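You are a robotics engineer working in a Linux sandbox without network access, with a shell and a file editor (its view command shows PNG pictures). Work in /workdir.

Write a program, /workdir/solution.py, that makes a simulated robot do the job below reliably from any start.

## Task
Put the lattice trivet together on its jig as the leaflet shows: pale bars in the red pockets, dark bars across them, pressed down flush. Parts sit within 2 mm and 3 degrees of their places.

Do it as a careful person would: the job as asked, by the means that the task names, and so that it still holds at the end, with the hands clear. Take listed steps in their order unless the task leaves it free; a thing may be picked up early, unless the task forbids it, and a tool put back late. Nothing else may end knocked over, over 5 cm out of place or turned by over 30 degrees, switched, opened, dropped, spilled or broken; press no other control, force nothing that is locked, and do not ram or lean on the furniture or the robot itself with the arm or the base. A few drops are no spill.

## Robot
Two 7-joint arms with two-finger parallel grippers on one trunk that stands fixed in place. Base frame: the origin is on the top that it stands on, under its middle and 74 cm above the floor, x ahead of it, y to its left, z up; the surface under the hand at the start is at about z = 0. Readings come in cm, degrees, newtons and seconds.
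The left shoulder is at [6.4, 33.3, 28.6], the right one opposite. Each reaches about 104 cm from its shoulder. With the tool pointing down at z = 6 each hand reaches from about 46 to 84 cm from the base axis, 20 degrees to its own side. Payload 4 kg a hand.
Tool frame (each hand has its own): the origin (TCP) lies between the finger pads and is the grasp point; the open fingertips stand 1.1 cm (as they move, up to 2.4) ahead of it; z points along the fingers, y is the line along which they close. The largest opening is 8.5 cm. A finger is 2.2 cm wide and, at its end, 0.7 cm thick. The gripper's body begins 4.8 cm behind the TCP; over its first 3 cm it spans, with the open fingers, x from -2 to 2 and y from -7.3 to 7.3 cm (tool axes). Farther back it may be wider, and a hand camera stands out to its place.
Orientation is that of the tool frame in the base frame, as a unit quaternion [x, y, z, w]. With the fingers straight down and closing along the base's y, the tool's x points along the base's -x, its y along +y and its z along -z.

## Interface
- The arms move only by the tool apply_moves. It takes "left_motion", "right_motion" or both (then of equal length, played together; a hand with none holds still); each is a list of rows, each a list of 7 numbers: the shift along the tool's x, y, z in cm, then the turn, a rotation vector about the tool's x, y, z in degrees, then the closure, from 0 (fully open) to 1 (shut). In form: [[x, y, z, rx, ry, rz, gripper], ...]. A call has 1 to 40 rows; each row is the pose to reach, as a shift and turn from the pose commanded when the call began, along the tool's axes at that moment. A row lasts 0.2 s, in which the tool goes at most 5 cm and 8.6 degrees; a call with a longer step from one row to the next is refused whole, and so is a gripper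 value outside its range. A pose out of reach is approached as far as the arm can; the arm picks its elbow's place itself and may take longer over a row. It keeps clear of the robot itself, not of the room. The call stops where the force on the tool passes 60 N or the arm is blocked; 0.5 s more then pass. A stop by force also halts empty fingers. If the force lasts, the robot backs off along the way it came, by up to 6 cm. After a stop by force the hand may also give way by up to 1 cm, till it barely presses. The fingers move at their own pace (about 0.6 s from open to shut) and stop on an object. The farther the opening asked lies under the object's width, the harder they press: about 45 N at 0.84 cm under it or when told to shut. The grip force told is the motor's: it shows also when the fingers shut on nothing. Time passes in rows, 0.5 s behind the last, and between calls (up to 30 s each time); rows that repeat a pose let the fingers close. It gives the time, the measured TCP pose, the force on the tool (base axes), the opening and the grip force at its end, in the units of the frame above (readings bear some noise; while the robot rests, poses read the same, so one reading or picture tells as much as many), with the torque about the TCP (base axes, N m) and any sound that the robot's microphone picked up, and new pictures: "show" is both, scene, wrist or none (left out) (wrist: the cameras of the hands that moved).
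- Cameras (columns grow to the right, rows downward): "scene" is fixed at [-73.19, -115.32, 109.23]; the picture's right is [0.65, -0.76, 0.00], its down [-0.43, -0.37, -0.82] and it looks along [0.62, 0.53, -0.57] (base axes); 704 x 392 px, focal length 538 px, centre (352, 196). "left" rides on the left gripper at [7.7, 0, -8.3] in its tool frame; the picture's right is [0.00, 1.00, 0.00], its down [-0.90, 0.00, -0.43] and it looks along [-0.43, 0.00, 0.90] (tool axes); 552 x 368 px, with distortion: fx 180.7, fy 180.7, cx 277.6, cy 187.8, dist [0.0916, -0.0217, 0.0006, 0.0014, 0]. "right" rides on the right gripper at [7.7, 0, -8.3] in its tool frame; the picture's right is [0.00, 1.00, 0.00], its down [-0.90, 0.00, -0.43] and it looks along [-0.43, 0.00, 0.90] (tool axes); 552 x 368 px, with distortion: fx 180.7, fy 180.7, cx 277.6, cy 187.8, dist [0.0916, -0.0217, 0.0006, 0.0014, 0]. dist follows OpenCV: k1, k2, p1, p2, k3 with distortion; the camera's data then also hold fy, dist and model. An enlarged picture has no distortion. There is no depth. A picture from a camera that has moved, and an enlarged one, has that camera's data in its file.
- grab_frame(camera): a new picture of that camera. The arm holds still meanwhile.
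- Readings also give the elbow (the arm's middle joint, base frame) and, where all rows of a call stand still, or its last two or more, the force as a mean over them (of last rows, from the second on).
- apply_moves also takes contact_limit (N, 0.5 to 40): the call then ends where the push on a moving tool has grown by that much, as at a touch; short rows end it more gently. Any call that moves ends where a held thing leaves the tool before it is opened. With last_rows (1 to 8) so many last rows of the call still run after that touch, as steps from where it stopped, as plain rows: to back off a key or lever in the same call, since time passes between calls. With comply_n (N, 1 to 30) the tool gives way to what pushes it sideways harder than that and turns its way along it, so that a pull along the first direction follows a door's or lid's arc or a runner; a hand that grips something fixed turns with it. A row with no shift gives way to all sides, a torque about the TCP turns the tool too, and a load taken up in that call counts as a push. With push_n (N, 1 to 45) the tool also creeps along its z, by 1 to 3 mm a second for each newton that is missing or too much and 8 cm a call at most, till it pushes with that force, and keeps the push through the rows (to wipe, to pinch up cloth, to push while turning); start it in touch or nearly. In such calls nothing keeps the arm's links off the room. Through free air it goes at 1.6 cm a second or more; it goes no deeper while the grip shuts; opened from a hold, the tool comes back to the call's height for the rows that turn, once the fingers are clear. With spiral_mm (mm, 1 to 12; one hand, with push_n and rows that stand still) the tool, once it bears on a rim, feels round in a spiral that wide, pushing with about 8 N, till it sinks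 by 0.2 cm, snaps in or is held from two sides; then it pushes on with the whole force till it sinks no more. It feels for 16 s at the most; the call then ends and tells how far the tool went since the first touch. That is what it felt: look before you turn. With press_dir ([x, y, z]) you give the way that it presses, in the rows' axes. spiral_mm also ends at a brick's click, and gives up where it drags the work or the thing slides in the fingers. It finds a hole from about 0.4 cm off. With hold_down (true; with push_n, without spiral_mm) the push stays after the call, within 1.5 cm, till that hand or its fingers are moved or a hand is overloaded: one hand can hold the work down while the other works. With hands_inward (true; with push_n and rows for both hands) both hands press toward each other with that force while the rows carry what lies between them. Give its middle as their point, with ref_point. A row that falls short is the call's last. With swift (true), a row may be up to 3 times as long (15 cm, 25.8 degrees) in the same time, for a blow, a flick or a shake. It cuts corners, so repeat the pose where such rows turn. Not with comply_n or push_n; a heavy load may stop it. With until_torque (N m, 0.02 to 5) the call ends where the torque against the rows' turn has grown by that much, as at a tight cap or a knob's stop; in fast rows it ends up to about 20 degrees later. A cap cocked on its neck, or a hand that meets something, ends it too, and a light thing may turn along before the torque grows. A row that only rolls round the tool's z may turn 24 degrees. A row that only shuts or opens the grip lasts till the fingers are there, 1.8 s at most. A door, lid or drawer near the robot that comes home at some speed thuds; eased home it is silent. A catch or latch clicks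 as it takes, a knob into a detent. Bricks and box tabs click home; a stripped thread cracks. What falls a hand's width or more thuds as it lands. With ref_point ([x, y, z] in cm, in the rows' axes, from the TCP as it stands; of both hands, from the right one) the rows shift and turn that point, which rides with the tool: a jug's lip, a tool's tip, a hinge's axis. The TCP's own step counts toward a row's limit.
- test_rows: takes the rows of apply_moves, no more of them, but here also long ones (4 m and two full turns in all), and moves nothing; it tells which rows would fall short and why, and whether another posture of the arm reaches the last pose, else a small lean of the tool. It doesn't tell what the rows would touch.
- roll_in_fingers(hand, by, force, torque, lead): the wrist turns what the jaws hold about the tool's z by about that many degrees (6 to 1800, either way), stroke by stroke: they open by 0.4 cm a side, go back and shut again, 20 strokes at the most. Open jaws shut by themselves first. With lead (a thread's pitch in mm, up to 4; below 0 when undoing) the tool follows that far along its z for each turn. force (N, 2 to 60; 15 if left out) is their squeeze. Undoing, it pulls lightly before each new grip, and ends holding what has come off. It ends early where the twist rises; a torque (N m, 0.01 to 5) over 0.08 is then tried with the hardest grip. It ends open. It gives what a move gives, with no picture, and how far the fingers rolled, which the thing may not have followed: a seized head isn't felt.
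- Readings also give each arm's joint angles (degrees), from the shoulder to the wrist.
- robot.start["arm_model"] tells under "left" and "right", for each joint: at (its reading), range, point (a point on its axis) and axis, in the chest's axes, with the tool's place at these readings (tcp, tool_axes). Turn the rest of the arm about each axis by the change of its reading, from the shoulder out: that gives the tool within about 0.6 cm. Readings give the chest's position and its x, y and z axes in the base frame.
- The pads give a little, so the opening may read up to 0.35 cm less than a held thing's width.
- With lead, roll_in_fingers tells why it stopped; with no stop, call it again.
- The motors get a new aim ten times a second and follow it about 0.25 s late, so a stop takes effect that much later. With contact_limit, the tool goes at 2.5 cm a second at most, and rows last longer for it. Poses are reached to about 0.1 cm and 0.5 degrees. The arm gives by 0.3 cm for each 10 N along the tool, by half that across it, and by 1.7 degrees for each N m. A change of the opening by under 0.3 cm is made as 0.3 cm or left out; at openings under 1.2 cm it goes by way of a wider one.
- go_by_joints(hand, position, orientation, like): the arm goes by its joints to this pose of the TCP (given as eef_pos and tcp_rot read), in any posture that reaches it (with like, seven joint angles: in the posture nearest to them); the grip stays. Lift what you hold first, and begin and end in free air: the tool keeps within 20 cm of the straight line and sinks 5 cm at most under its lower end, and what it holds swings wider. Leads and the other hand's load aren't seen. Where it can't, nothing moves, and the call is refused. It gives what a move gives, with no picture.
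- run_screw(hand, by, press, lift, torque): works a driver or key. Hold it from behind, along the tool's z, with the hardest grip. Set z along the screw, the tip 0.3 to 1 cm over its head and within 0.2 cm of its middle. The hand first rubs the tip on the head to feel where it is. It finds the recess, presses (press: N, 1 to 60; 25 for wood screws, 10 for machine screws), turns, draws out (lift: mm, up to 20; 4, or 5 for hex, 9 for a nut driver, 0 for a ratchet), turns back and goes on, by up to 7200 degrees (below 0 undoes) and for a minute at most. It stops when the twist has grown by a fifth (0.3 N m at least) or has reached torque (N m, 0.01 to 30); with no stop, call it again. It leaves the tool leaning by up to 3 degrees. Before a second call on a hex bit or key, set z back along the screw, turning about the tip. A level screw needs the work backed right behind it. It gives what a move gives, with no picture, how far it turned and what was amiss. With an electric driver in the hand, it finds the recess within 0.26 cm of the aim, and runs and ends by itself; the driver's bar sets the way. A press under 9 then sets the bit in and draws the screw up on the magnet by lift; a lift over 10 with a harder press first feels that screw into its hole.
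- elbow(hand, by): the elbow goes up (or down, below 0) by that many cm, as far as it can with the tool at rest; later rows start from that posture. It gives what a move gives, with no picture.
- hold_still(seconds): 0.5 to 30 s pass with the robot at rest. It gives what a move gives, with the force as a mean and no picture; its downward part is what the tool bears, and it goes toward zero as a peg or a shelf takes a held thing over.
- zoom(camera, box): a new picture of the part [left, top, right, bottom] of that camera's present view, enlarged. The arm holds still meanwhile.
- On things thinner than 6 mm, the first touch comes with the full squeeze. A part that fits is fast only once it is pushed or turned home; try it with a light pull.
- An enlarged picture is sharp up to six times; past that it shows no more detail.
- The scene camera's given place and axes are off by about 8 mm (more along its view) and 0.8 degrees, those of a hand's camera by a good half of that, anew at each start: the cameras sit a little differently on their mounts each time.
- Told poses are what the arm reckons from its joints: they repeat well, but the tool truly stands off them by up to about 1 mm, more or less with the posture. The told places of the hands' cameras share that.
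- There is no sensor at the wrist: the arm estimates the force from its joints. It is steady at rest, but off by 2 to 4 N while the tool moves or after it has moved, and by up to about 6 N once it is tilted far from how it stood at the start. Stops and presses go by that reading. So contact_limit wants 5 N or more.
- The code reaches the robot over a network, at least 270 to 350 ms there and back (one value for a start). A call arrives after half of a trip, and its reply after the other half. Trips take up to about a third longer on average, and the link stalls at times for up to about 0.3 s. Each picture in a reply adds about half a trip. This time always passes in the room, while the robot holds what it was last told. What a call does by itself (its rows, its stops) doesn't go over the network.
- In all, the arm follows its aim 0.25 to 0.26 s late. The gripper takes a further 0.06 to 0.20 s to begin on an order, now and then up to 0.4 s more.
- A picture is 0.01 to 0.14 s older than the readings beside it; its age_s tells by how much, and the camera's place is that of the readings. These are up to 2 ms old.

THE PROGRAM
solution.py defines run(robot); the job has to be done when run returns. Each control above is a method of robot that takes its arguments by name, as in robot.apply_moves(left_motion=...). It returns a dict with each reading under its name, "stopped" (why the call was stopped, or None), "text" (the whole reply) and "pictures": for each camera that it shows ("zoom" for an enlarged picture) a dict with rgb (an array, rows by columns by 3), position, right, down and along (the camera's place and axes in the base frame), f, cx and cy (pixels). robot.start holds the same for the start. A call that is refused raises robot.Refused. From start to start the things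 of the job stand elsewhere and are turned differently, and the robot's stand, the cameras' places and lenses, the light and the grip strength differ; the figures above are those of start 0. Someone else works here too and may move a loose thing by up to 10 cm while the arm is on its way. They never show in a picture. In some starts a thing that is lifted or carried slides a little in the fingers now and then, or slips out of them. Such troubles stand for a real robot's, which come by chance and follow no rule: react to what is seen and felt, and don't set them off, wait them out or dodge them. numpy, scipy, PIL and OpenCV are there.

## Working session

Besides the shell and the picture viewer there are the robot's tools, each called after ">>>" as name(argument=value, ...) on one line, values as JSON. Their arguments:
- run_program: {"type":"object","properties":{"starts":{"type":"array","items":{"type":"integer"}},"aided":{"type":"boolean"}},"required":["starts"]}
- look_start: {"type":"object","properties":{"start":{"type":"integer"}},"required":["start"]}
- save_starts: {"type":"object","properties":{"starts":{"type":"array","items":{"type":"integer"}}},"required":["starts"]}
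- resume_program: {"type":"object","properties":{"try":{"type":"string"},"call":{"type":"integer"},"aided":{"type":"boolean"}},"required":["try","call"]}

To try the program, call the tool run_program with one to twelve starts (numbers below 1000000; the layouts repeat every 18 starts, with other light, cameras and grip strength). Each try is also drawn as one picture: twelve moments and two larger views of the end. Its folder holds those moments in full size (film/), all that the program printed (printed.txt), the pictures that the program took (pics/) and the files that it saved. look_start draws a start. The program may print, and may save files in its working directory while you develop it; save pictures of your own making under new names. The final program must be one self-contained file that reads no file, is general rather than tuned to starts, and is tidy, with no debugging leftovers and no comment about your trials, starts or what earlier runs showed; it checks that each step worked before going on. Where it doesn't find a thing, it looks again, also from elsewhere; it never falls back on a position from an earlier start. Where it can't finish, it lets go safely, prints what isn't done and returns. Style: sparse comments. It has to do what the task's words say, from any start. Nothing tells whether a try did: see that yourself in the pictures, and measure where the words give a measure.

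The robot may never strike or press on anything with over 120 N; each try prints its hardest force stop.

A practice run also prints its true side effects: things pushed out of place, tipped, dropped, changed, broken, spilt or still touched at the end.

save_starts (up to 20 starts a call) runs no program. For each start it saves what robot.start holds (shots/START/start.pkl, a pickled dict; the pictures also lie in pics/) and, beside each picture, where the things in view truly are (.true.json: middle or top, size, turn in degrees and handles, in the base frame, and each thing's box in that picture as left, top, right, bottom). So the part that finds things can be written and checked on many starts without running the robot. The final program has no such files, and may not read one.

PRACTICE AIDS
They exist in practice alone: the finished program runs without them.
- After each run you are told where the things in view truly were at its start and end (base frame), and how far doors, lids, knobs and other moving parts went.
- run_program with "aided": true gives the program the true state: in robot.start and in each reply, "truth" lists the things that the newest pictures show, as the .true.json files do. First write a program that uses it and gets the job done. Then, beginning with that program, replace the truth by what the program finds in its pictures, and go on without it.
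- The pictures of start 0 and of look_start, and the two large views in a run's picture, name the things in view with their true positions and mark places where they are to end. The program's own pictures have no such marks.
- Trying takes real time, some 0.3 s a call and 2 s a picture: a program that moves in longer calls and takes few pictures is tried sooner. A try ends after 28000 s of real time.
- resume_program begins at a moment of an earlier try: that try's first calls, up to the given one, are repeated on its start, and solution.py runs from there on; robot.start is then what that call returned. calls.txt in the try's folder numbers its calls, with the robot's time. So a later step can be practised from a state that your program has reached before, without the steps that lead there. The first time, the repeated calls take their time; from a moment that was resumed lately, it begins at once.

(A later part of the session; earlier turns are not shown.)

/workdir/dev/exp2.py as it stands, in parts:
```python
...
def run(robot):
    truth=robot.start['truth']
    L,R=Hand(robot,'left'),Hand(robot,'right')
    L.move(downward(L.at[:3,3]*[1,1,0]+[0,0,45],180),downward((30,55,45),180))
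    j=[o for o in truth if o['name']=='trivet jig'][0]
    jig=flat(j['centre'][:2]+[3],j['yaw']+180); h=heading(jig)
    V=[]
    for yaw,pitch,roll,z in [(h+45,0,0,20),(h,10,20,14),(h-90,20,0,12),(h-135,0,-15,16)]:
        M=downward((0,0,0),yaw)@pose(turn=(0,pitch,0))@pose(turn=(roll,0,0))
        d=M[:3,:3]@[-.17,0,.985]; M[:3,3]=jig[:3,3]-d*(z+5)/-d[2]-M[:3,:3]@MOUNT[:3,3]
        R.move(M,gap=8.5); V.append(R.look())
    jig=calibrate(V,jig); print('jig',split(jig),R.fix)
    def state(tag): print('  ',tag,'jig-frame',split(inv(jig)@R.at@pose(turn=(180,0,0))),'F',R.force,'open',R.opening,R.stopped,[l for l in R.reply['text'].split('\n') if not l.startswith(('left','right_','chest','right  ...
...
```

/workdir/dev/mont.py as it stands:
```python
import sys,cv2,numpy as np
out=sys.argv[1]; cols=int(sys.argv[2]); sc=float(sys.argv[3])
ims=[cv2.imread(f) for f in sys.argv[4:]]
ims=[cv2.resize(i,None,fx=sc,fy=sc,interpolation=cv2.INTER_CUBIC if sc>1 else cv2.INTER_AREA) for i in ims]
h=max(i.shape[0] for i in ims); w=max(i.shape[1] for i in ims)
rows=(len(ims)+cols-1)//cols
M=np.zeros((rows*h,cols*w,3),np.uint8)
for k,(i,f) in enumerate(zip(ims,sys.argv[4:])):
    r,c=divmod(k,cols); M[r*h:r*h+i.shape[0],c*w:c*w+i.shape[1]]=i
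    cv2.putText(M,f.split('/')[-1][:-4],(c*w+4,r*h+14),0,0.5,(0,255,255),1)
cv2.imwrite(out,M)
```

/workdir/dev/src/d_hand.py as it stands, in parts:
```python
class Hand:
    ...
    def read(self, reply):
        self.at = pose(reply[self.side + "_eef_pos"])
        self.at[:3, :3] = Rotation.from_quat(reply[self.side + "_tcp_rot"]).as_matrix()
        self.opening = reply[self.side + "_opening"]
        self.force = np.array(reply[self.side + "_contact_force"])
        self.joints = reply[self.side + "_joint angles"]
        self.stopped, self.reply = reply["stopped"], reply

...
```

View /workdir/dev/m.png

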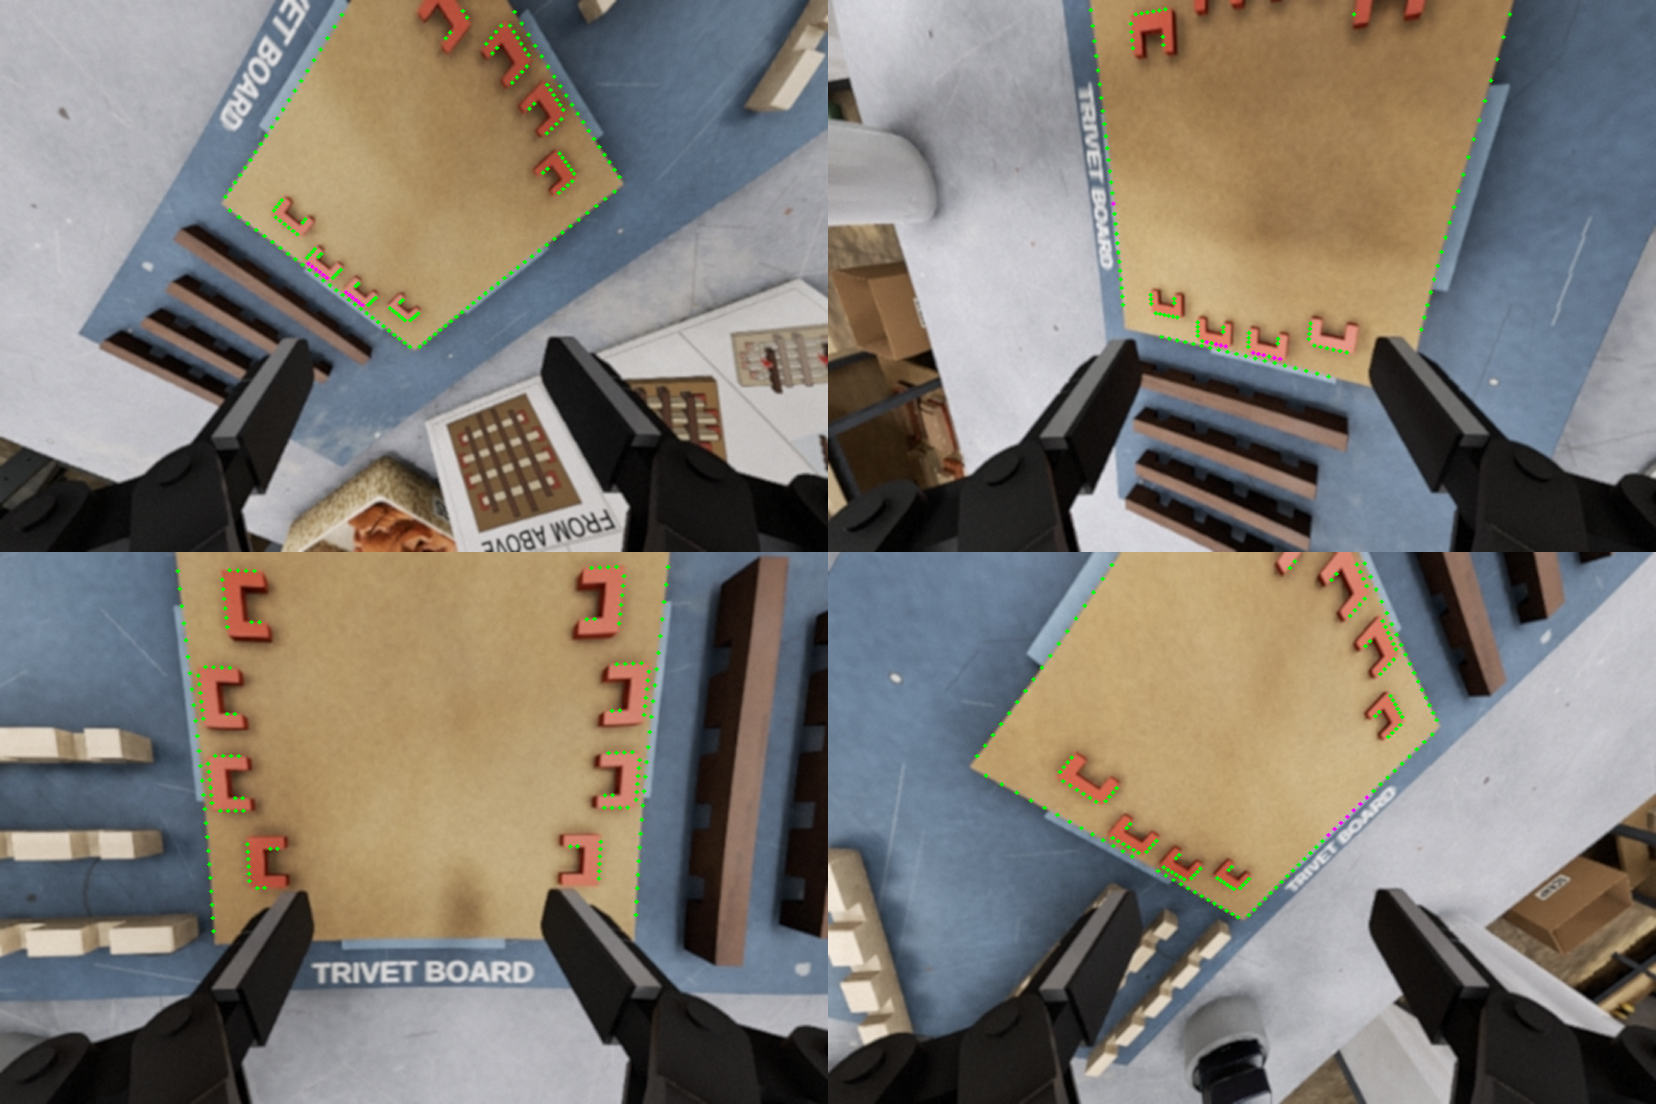

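```bash
cd /workdir; python3 - <<'EOF'
import cv2,numpy as np
ims=[]
for s in range(36):
    im=cv2.imread(f'shots/{s}/pics/000_right.png')[184:368]
    cv2.putText(im,str(s),(5,20),0,.7,(0,255,255),2)
    cv2.line(im,(0,40),(552,40),(0,255,0),1); cv2.line(im,(205,0),(205,184),(0,255,0),1);cv2.line(im,(350,0),(350,184),(0,255,0),1)
    ims.append(cv2.resize(im[:, 60:492],None,fx=.75,fy=.75,interpolation=cv2.INTER_AREA))
M=np.vstack([np.hstack(ims[6*r:6*r+6]) for r in range(6)])
cv2.imwrite('dev/m.png',M)
EOF
cat runs/008_start17/printed.txt | head -40
```

```text
jig [ 35.219  -2.824   3.085   0.001   0.    135.82 ] [-0.105  0.029  0.823 -0.011 -0.119 -0.163]
long maple 2.1
  bar [ 11.071   7.032   2.308  -0.001  -0.003 -44.439] 0.682675529195043
   grip jig-frame [24.178  9.727  2.405 -0.044  0.107 -0.487] F [-0.8  0.7  0.5] open 0.0 None ['clock: 28.6']
  trial 0 0.05 0
    hover [ 0.04 -0.11  0.71  0.56  0.08  0.33] [-1.1  0.2 -0.3] [0.09, -0.11, 0.01] 33.5  []
    down [ 0.01 -0.08 -0.38  0.66  0.12  0.33] [-0.4  0.2  0.7] [0.04, 0.01, 0.11] 36.1  []
  trial 0 -0.05 0
    hover [0.01 0.04 0.69 0.56 0.08 0.33] [-0.8  0.5 -0.8] [-0.04, -0.09, -0.11] 37.9  []
    down [ 0.01  0.06 -0.34  0.66  0.12  0.33] [-0.6  0.4  1.4] [0.05, -0.08, 0.17] 40.3  []
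  trial 0 0.1 0
    hover [ 0.04 -0.12  0.73  0.56  0.08  0.33] [-1.4  1.6 -0.3] [-0.26, -0.23, -0.05] 42.1  []
    down [ 0.04 -0.12 -0.32  0.66  0.12  0.33] [-0.2 -0.1  1. ] [0.08, -0.01, 0.1] 44.8  []
  trial 0 -0.1 0
    hover [0.01 0.03 0.68 0.56 0.08 0.33] [-0.9  0.8 -1.1] [-0.05, -0.13, -0.2] 46.6  []
    down [ 0.04  0.09 -0.32  0.56  0.08  0.33] [-1.3  0.1  1.1] [0.08, -0.12, 0.15] 49.2  []
  trial 0.1 0 0
    hover [ 0.14 -0.04  0.73  0.56  0.08  0.33] [-0.9  0.5 -0.6] [-0.03, -0.15, -0.2] 51.0  []
    down [ 0.13 -0.04 -0.38  0.66  0.12  0.33] [-0.8 -0.1  1.6] [-0.05, 0.02, 0.08] 53.6  []
  trial -0.1 0 0
    hover [-0.13 -0.02  0.7   0.56  0.08  0.33] [-1.  -0.4 -0.4] [0.0, 0.01, -0.12] 55.4  []
    down [-0.08 -0.01 -0.35  0.66  0.12  0.33] [-1.1  1.2  0.7] [-0.1, -0.15, 0.15] 57.8  []
  trial 0 0 0.5
    hover [ 0.07 -0.04  0.65  0.56  0.08 -0.14] [-1.5  0.7 -0.8] [-0.03, -0.21, -0.22] 59.6  []
    down [ 0.05  0.03 -0.38  0.66  0.12 -0.14] [-0.1 -0.1  0.8] [0.15, 0.02, 0.12] 62.0  []
  trial 0 0 -0.5
    hover [ 0.06 -0.05  0.71  0.56  0.08  0.59] [-0.9  0.3 -1.5] [-0.05, -0.05, -0.19] 63.8  []
    down [ 0.03  0.01 -0.37  0.56  0.08  0.59] [0.3 0.2 0.8] [-0.03, 0.14, 0.06] 66.2  []
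  trial 0.1 0.1 0
    hover [ 0.11 -0.19  0.73  0.41  0.14  0.12] [-1.9 -0.2 -0.9] [0.13, -0.28, -0.07] 68.0  []
    down [ 0.09 -0.12 -0.42  0.41  0.14  0.12] [-0.8  0.1  0.3] [0.02, 0.0, 0.05] 70.4  []
  trial -0.15 0.15 0
    hover [-0.11 -0.19  0.72  0.41  0.14  0.12] [-1.3 -0.3 -0.4] [0.02, -0.22, -0.01] 72.2  []
    down [-0.12 -0.18 -0.42  0.41  0.14  0.12] [-0.1  0.8  0.8] [-0.09, 0.0, 0.13] 74.6  []
  trial 0 0.2 0
    hover [ 0.01 -0.23  0.67  0.41  0.14  0.12] [-1.2  0.6 -0.9] [-0.03, -0.16, -0.04] 76.4  []
    down [ 0.   -0.25 -0.41  0.41  0.14  0.12] [-0.9  0.6  0.8] [-0.03, -0.18, 0.08] 79.0  []
  trial 0.2 0 0
    hover [0.25 0.   0.68 0.41 0.14 0.12] [-0.9 -0.2 -0.9] [0.13, -0.08, -0.2] 80.8  []
    down [ 0.27 -0.03 -0.34  0.41  0.14  0.12] [-0.3  0.6  0.9] [-0.12, 0.05, 0.11] 83.5  []
```

View /workdir/dev/m.png

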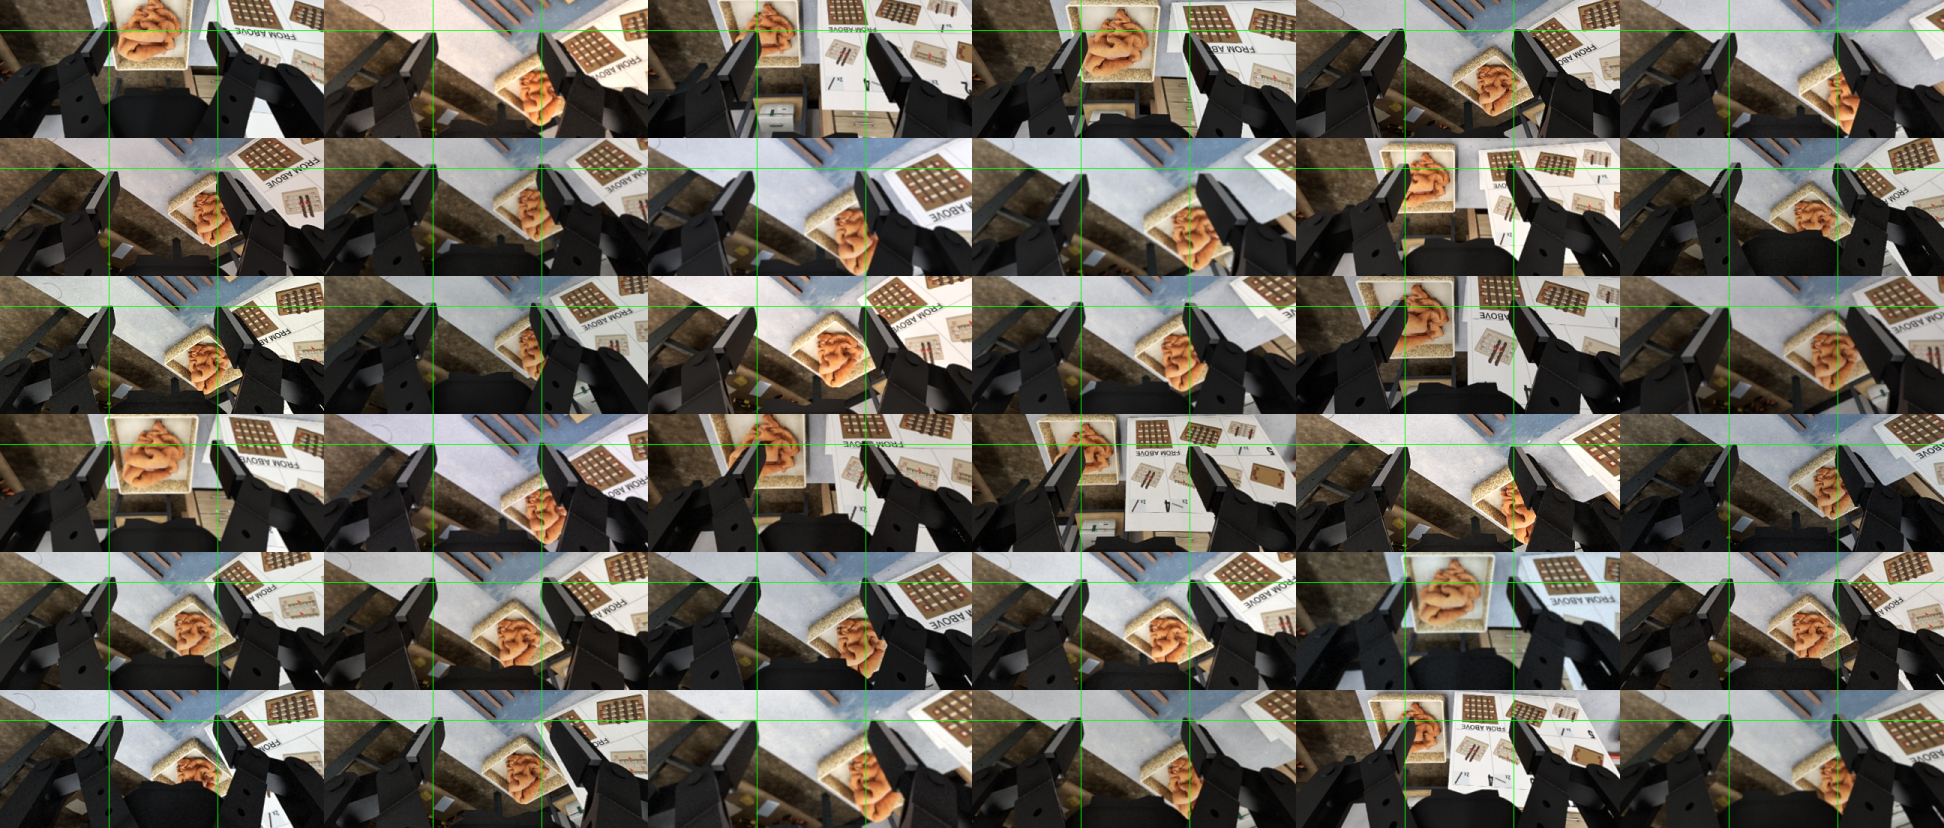

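```bash
cd /workdir; cat > dev/truth.py <<'EOF'
import json,glob,numpy as np
def truth(s):
    out={}
    for f in glob.glob(f'/workdir/shots/{s%18}/pics/*.true.json')+glob.glob(f'/workdir/shots/{s%18+18}/pics/*.true.json'):
        for o in json.load(open(f))['things']:
            out[(o['name'],tuple(o['centre']))]=o
    return list(out.values())
EOF
python3 - <<'EOF'
exec(open('/workdir/dev/truth.py').read())
import cv2
ims=[]
for s in range(18):
    T=truth(s); j=[o for o in T if o['name']=='trivet jig'][0]
    a=np.radians(j['yaw']+180); R=np.array([[np.cos(a),np.sin(a)],[-np.sin(a),np.cos(a)]])
    print(s,j['centre'][:2],j['yaw'],[(o['name'][0],tuple(np.round(R@(np.array(o['centre'][:2])-j['centre'][:2]),1).tolist()),round((o['yaw']-j['yaw'])%180),o['tilt'],o['centre'][2]) for o in T if 'maple' in o['name']])
    im=np.full((420,330,3),255,np.uint8)
    P=lambda p:(np.array([p[...,0]+15,65-p[...,1]]).T*3.2).astype(np.int32)
    for o in sorted(T,key=lambda o:o['centre'][2]):
        a=np.radians(o['yaw']); R=np.array([[np.cos(a),-np.sin(a)],[np.sin(a),np.cos(a)]])
        c=np.array([[1,1],[1,-1],[-1,-1],[-1,1]])*np.array(o['size'][:2])/2@R.T+o['centre'][:2]
        col=(0,160,255) if 'maple' in o['name'] else (0,0,120) if 'walnut' in o['name'] else (120,120,120)
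        cv2.polylines(im,[P(c)],True,col,1,cv2.LINE_AA)
    for c,r in (((0,0),5),((6,33),9),((6,-33),9)): cv2.circle(im,tuple(P(np.array(c,float)).tolist()),int(r*3.2),(0,0,0),1)
    cv2.putText(im,str(s),(5,20),0,.7,(0,0,255),2); ims.append(im)
cv2.imwrite('/workdir/dev/m.png',np.vstack([np.hstack(ims[6*r:6*r+6]) for r in range(3)]))
print({o['name']:o['size'] for o in truth(3)})
EOF
```

```text
0 [28.0, -22.0] -90.0 [('s', (24.0, 5.3), 0, 0, 2.3), ('l', (32.7, 12.2), 7, 0, 2.3), ('l', (28.0, -6.6), 167, 0, 2.3), ('s', (24.0, 0.1), 0, 0, 2.3)]Traceback (most recent call last):
  File "<stdin>", line 11, in <module>
KeyError: 'yaw'
```

View /workdir/dev/m.png

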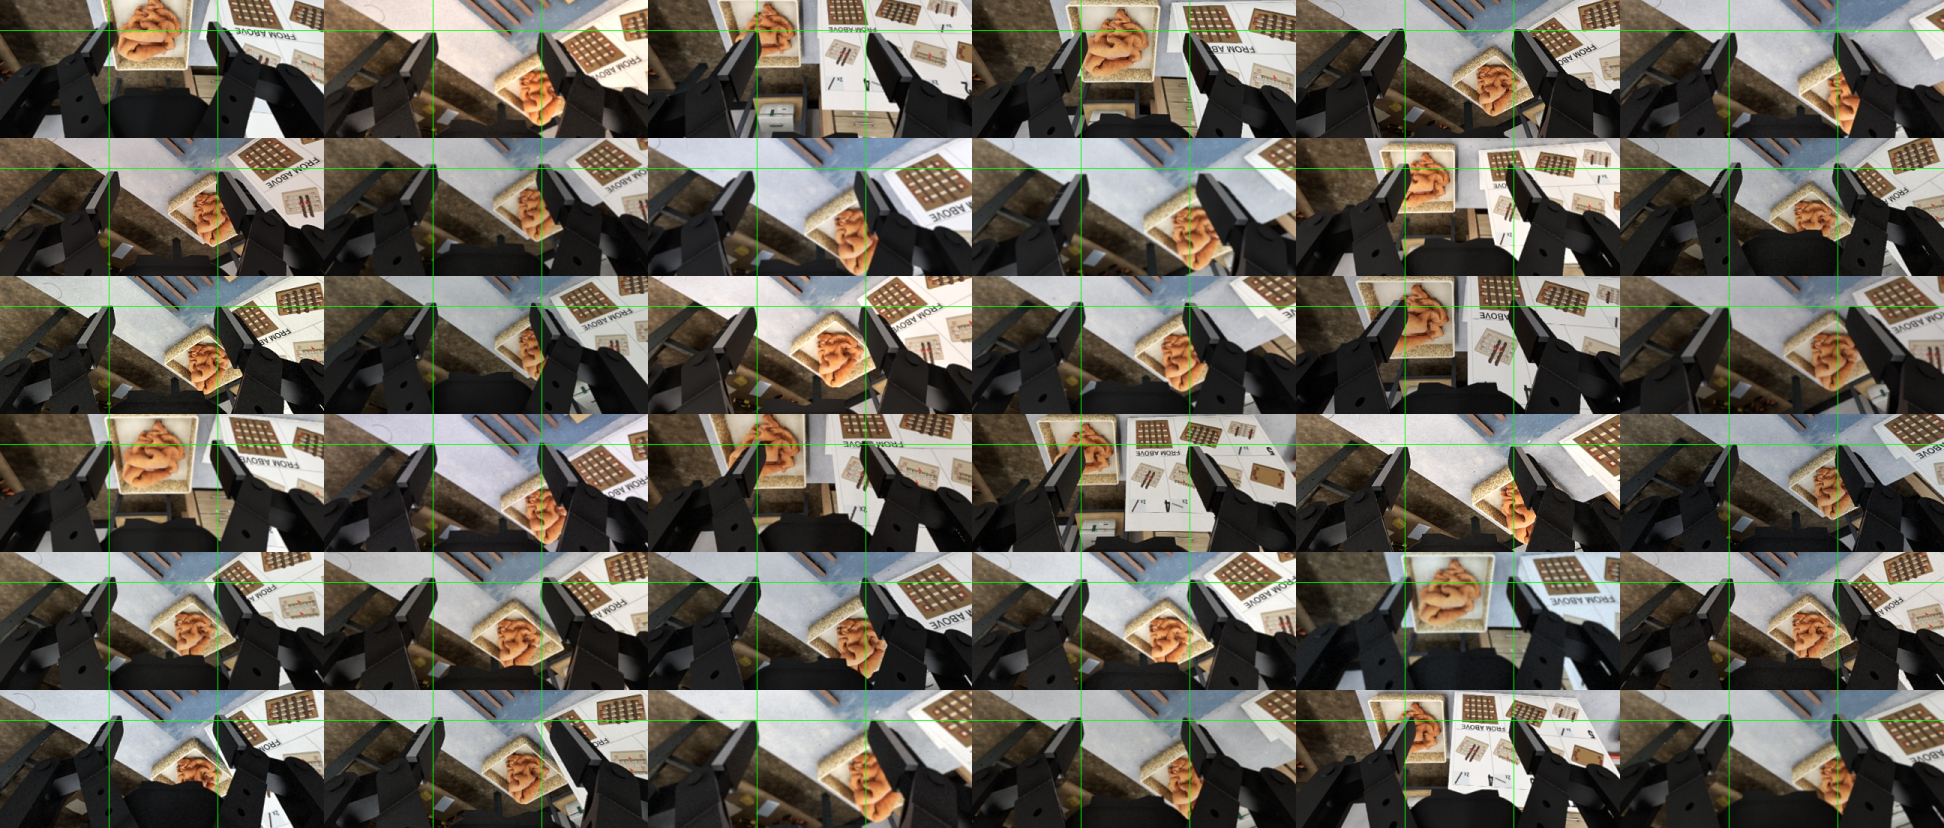

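```bash
cd /workdir; python3 - <<'EOF'
exec(open('/workdir/dev/truth.py').read())
import cv2
ims=[]
for s in range(18):
    T=truth(s); j=[o for o in T if o['name']=='trivet jig'][0]
    a=np.radians(j['yaw']+180); R=np.array([[np.cos(a),np.sin(a)],[-np.sin(a),np.cos(a)]])
    print(s,j['centre'][:2],j['yaw'],[(o['name'][0],tuple(np.round(R@(np.array(o['centre'][:2])-j['centre'][:2]),1).tolist()),round((o['yaw']-j['yaw'])%180),o['tilt'],o['centre'][2]) for o in T if 'maple' in o['name']])
    im=np.full((420,330,3),255,np.uint8)
    P=lambda p:(np.array([p[...,0]+15,65-p[...,1]]).T*3.2).astype(np.int32)
    for o in sorted(T,key=lambda o:o['centre'][2]):
        if 'size' not in o: continue
        a=np.radians(o.get('yaw',0)); R=np.array([[np.cos(a),-np.sin(a)],[np.sin(a),np.cos(a)]])
        c=np.array([[1,1],[1,-1],[-1,-1],[-1,1]])*np.array(o['size'][:2])/2@R.T+o['centre'][:2]
        col=(0,160,255) if 'maple' in o['name'] else (0,0,120) if 'walnut' in o['name'] else (120,120,120)
        cv2.polylines(im,[P(c)],True,col,1,cv2.LINE_AA)
    for c,r in (((0,0),5),((6,33),9),((6,-33),9)): cv2.circle(im,tuple(P(np.array(c,float)).tolist()),int(r*3.2),(0,0,0),1)
    cv2.putText(im,str(s),(5,20),0,.7,(0,0,255),2); ims.append(im)
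cv2.imwrite('/workdir/dev/m.png',np.vstack([np.hstack(ims[6*r:6*r+6]) for r in range(3)]))
print({o['name']:o.get('size') for o in truth(3)})
EOF
```

```text
0 [28.0, -22.0] -90.0 [('s', (24.0, 5.3), 0, 0, 2.3), ('l', (32.7, 12.2), 7, 0, 2.3), ('l', (28.0, -6.6), 167, 0, 2.3), ('s', (24.0, 0.1), 0, 0, 2.3)]
1 [38.9, -6.4] -45.0 [('s', (15.0, 5.8), 93, 0, 2.3), ('l', (29.4, 11.2), 8, 0, 2.3), ('l', (32.8, -1.1), 135, 0, 2.3), ('s', (23.5, -14.6), 155, 0, 2.3)]
2 [28.0, -22.0] -90.0 [('s', (24.0, 5.3), 0, 0, 2.3), ('l', (24.0, 10.5), 0, 0, 2.3), ('l', (28.1, -13.0), 108, 0, 2.3), ('s', (24.0, 0.1), 0, 0, 2.3)]
3 [33.0, -22.0] -90.0 [('s', (24.0, 5.3), 0, 0, 2.3), ('l', (24.0, 10.5), 0, 0, 2.3), ('l', (27.0, -2.4), 162, 0, 2.3), ('s', (28.0, -13.6), 173, 0, 2.3)]
4 [35.4, -2.8] -45.0 [('s', (24.0, 5.4), 0, 0, 2.3), ('l', (33.4, 10.3), 4, 0, 2.3), ('l', (28.9, -8.7), 147, 0, 2.3), ('s', (24.0, 0.1), 0, 0, 2.3)]
5 [35.4, -2.8] -45.0 [('s', (24.0, 5.4), 0, 0, 2.3), ('l', (24.0, 10.5), 0, 0, 2.3), ('l', (23.8, -8.7), 143, 0, 2.3), ('s', (24.0, 0.1), 0, 0, 2.3)]
6 [35.4, -2.8] -45.0 [('s', (24.0, 5.4), 0, 0, 2.3), ('l', (24.0, 10.5), 0, 0, 2.3), ('l', (29.9, -12.1), 167, 0, 2.3), ('s', (24.0, 0.1), 0, 0, 2.3)]
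7 [35.4, -2.8] -45.0 [('s', (24.0, 5.4), 0, 0, 2.3), ('l', (24.0, 10.5), 0, 0, 2.3), ('l', (24.4, -12.0), 15, 0, 2.3), ('s', (24.0, 0.1), 0, 0, 2.3)]
8 [35.4, -2.8] -45.0 [('s', (23.1, 2.5), 5, 0, 2.3), ('l', (8.4, 18.2), 10, 0, 0.9), ('l', (24.0, -5.1), 0, 0, 2.3), ('s', (23.4, -14.4), 143, 0, 2.3)]
9 [35.4, -2.8] -45.0 [('s', (27.4, 4.1), 155, 0, 2.3), ('l', (24.9, 14.7), 172, 0, 2.3), ('l', (25.2, -3.3), 4, 0, 2.3), ('s', (26.0, -10.8), 168, 0, 2.3)]
10 [28.0, -22.0] -90.0 [('s', (24.0, 5.3), 0, 0, 2.3), ('l', (27.2, 18.2), 3, 90, 0.7), ('l', (24.0, -5.1), 0, 0, 2.3), ('s', (25.3, -11.1), 169, 0, 2.3)]
11 [35.4, -2.8] -45.0 [('s', (30.1, 4.8), 0, 0, 2.3), ('l', (24.0, 10.5), 0, 0, 2.3), ('l', (27.5, -8.0), 31, 0, 2.3), ('s', (24.0, 0.1), 0, 0, 2.3)]
12 [35.4, -2.8] -45.0 [('s', (30.7, -11.0), 22, 0, 2.3), ('l', (8.0, 16.6), 1, 0, 0.9), ('l', (18.3, 4.3), 70, 0, 2.3), ('s', (28.7, 5.2), 118, 0, 2.3)]
13 [35.4, -2.8] -45.0 [('s', (24.0, 5.4), 0, 0, 2.3), ('l', (27.9, 11.8), 17, 0, 2.3), ('l', (26.5, -13.8), 81, 0, 2.3), ('s', (24.0, 0.1), 0, 0, 2.3)]
14 [31.8, 0.7] -45.0 [('s', (24.0, 5.3), 0, 0, 2.3), ('l', (28.6, 11.4), 15, 0, 2.3), ('l', (24.5, -15.1), 85, 0, 2.3), ('s', (24.0, 0.1), 0, 0, 2.3)]
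15 [35.4, -2.8] -45.0 [('s', (24.0, 5.4), 0, 0, 2.3), ('l', (32.6, 14.1), 7, 0, 2.3), ('l', (24.9, -6.1), 6, 0, 2.3), ('s', (24.0, 0.1), 0, 0, 2.3)]
16 [33.0, -22.0] -90.0 [('s', (24.0, 5.3), 0, 0, 2.3), ('l', (29.1, 18.1), 171, 90, 0.7), ('l', (24.0, -5.1), 0, 0, 2.3), ('s', (24.0, 0.1), 0, 0, 2.3)]
17 [35.4, -2.8] -45.0 [('s', (24.0, 5.4), 0, 0, 2.3), ('l', (24.0, 10.5), 0, 0, 2.3), ('l', (29.7, -8.2), 31, 0, 2.3), ('s', (24.0, 0.1), 0, 0, 2.3)]
{'short maple bar': [17.2, 1.4, 1.8], 'long maple bar': [20.4, 1.4, 1.8], 'short walnut bar': [17.2, 1.4, 1.8], 'long walnut bar': [20.4, 1.4, 1.8], 'trivet leaflet': [42.0, 19.3, 26.5], 'orange t-shirt': None, 'plywood crate': [29.0, 24.0, 5.5], 'trivet jig': [23.6, 22.0, 2.1], 'trivet board': [70.0, 34.0, 2.2], 'folded orange t-shirt': [21.5, 24.4, 2.1]}
```

View /workdir/dev/m.png

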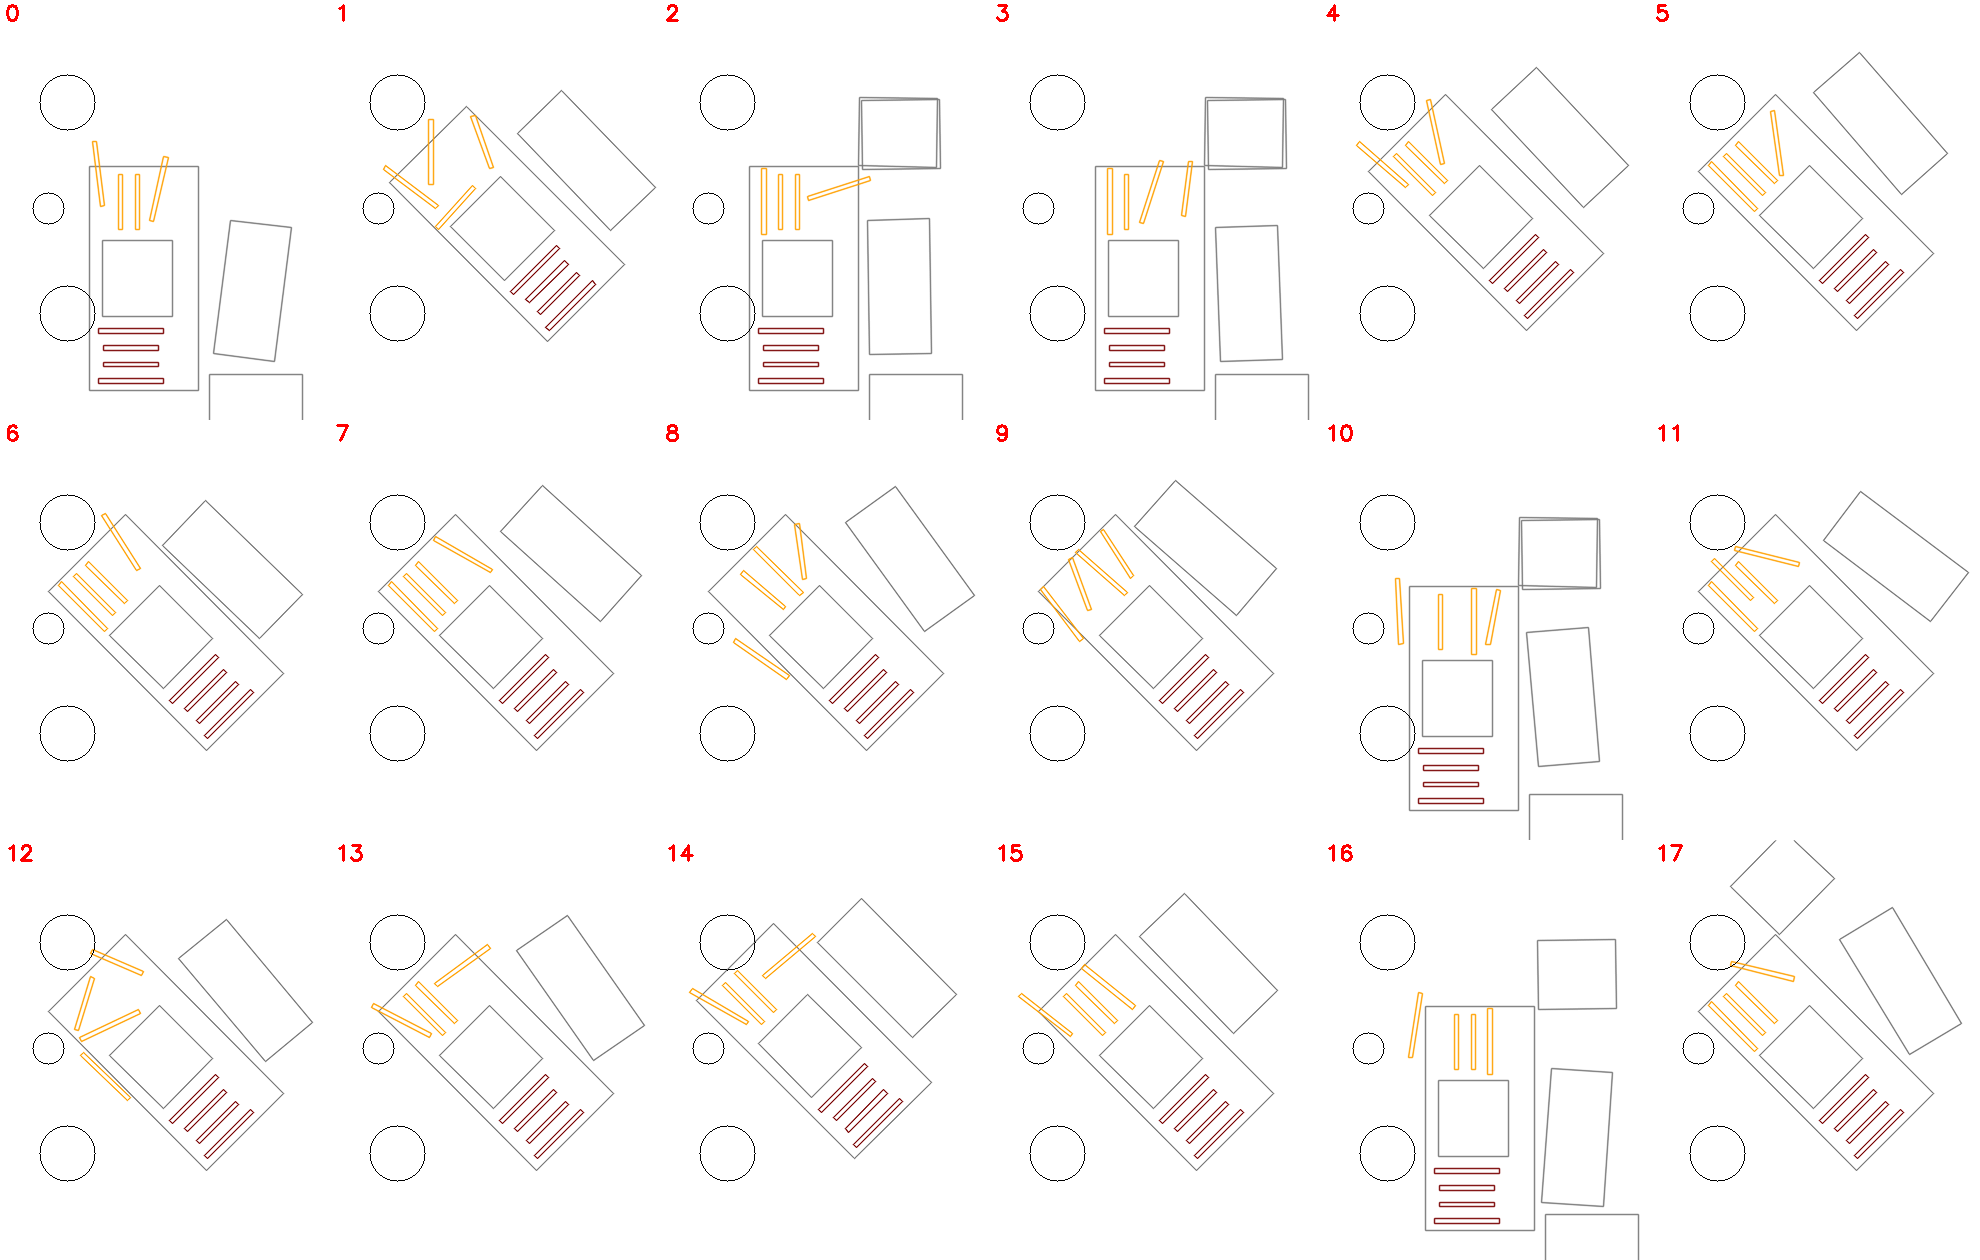

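```bash
cd /workdir; python3 dev/mont.py dev/m.png 3 0.95 shots/{0,7,10,12,15,16,22,27,33}/pics/000_scene.png; python3 - <<'EOF'
import pickle
for s in range(0,36):
    d=pickle.load(open(f'/workdir/shots/{s}/start.pkl','rb'))
    print(s,d['left_eef_pos'],d['left_tcp_rot'],d['right_eef_pos'],d['right_joint angles'][-1],d['left_joint angles'][-1],d['chest position'])
EOF
```

```text
0 [36.95, -6.94, 36.33] [0.001, 1.0, 0.0, 0.0] [46.87, -59.88, 28.4] -135.0 129.1 [0.0, 0.02, 28.58]
1 [44.44, 11.91, 32.76] [-0.001, 1.0, 0.0, 0.0] [44.64, -31.04, 32.05] 141.5 138.3 [-0.01, 0.01, 28.59]
2 [46.0, -0.53, 36.28] [0.0, 1.0, 0.001, -0.001] [41.01, -47.45, 35.56] -147.1 136.2 [0.01, -0.0, 28.58]
3 [53.79, -7.7, 29.67] [0.0, 1.0, 0.0, 0.0] [48.38, -58.39, 27.61] -136.2 135.3 [0.01, 0.01, 28.58]
4 [35.63, 12.05, 36.0] [0.0, 1.0, 0.0, 0.0] [40.45, -21.83, 35.49] 154.8 141.0 [0.0, 0.0, 28.57]
5 [43.37, 15.27, 28.76] [0.0, 1.0, 0.0, 0.0] [50.77, -29.26, 25.52] 148.2 141.0 [0.01, 0.01, 28.58]
6 [43.21, 15.74, 32.35] [-0.001, 1.0, 0.0, 0.0] [47.59, -26.15, 34.8] 143.2 143.8 [-0.01, 0.01, 28.58]
7 [36.65, 8.51, 32.89] [0.0, 1.0, 0.0, 0.0] [47.19, -26.99, 35.69] 148.1 137.4 [0.01, -0.01, 28.6]
8 [36.67, 8.44, 34.37] [0.0, 1.0, -0.001, 0.001] [49.09, -23.37, 25.88] 135.3 137.2 [-0.0, -0.01, 28.57]
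9 [43.7, 14.4, 29.32] [0.0, 1.0, -0.001, 0.001] [47.26, -26.94, 28.61] 133.9 141.3 [0.02, -0.01, 28.59]
10 [45.73, -5.07, 36.36] [-0.003, 1.0, -0.002, -0.002] [36.53, -50.95, 35.28] -145.5 138.6 [0.01, -0.0, 28.57]
11 [43.45, 15.18, 32.4] [0.0, 1.0, -0.001, -0.001] [42.12, -18.5, 33.96] 143.0 141.9 [-0.0, 0.01, 28.58]
12 [42.17, 18.31, 29.02] [0.0, 1.0, -0.001, 0.0] [38.59, -25.07, 35.27] 130.6 144.2 [0.01, -0.0, 28.59]
13 [42.51, 17.47, 31.89] [0.001, 1.0, 0.0, 0.001] [46.33, -28.31, 35.68] 148.7 144.9 [0.01, -0.01, 28.57]
14 [49.2, 23.14, 27.79] [0.0, 1.0, 0.0, 0.0] [44.05, -13.12, 32.85] 140.0 148.9 [0.01, -0.02, 28.58]
15 [43.8, 14.1, 32.66] [0.0, 1.0, 0.0, 0.0] [48.4, -24.69, 30.91] 143.0 141.7 [0.01, -0.02, 28.59]
16 [45.07, -9.05, 26.0] [0.0, 1.0, 0.0, 0.0] [47.3, -50.68, 27.88] -141.8 128.1 [-0.0, -0.0, 28.57]
17 [44.19, 12.53, 32.61] [0.0, 1.0, 0.0, -0.001] [48.72, -24.14, 31.92] 143.4 142.7 [0.0, 0.02, 28.59]
18 [45.69, -5.31, 36.39] [0.001, 1.0, -0.001, 0.001] [43.41, -61.13, 27.8] -136.7 142.8 [-0.01, 0.0, 28.58]
19 [45.39, 7.29, 36.1] [0.0, 1.0, 0.0, 0.0] [42.61, -33.85, 31.38] 140.6 144.4 [0.01, -0.01, 28.59]
20 [45.04, -9.21, 31.36] [0.0, 1.0, -0.001, 0.0] [45.75, -50.02, 28.63] -141.9 129.5 [0.01, -0.01, 28.58]
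21 [45.17, -8.64, 26.88] [0.0, 1.0, -0.001, 0.0] [43.64, -45.09, 36.08] -146.3 129.8 [0.01, -0.0, 28.58]
22 [36.1, 10.67, 36.09] [-0.001, 1.0, -0.001, 0.0] [50.9, -28.72, 26.44] 148.5 139.4 [0.01, 0.01, 28.6]
23 [36.52, 8.9, 35.4] [0.0, 1.0, -0.001, 0.001] [47.19, -26.95, 35.25] 147.2 138.2 [-0.01, 0.0, 28.58]
24 [42.93, 16.51, 34.13] [-0.001, 1.0, 0.0, 0.0] [41.81, -19.18, 35.69] 149.8 147.4 [0.01, 0.02, 28.57]
25 [43.81, 14.04, 28.95] [0.0, 1.0, 0.0, 0.001] [42.45, -17.68, 32.52] 141.1 140.1 [-0.0, 0.01, 28.58]
26 [42.79, 16.91, 28.17] [-0.001, 1.0, 0.0, 0.0] [49.0, -23.64, 27.26] 137.6 143.9 [0.01, 0.0, 28.59]
27 [42.81, 16.84, 36.31] [-0.001, 1.0, 0.0, 0.001] [41.54, -19.67, 33.31] 150.1 148.4 [0.02, -0.01, 28.58]
28 [37.24, -5.44, 27.33] [0.0, 1.0, 0.0, 0.0] [43.38, -61.48, 27.66] -135.6 131.1 [0.01, 0.01, 28.58]
29 [43.99, 13.5, 26.44] [0.001, 1.0, 0.001, 0.0] [42.32, -17.87, 36.08] 142.8 139.6 [0.0, 0.0, 28.58]
30 [44.27, 12.31, 26.94] [0.0, 1.0, 0.0, 0.0] [41.97, -18.69, 31.62] 142.4 139.2 [-0.01, 0.01, 28.59]
31 [43.16, 15.83, 33.58] [0.0, 1.0, 0.0, 0.0] [40.85, -21.17, 36.21] 141.4 144.3 [0.0, 0.02, 28.58]
32 [43.57, 14.84, 34.86] [-0.001, 1.0, 0.0, 0.0] [49.31, -22.94, 25.91] 135.4 143.1 [-0.01, -0.0, 28.57]
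33 [43.86, 13.77, 32.19] [0.0, 1.0, 0.0, 0.0] [47.63, -26.31, 28.52] 140.9 141.0 [0.0, -0.02, 28.58]
34 [36.96, -7.01, 36.32] [0.0, 1.0, 0.001, 0.0] [42.34, -46.19, 35.55] -146.2 129.0 [-0.0, -0.01, 28.59]
35 [42.23, 18.26, 26.93] [0.0, 1.0, 0.0, 0.0] [46.72, -27.72, 28.2] 133.3 140.8 [-0.0, 0.01, 28.56]
```

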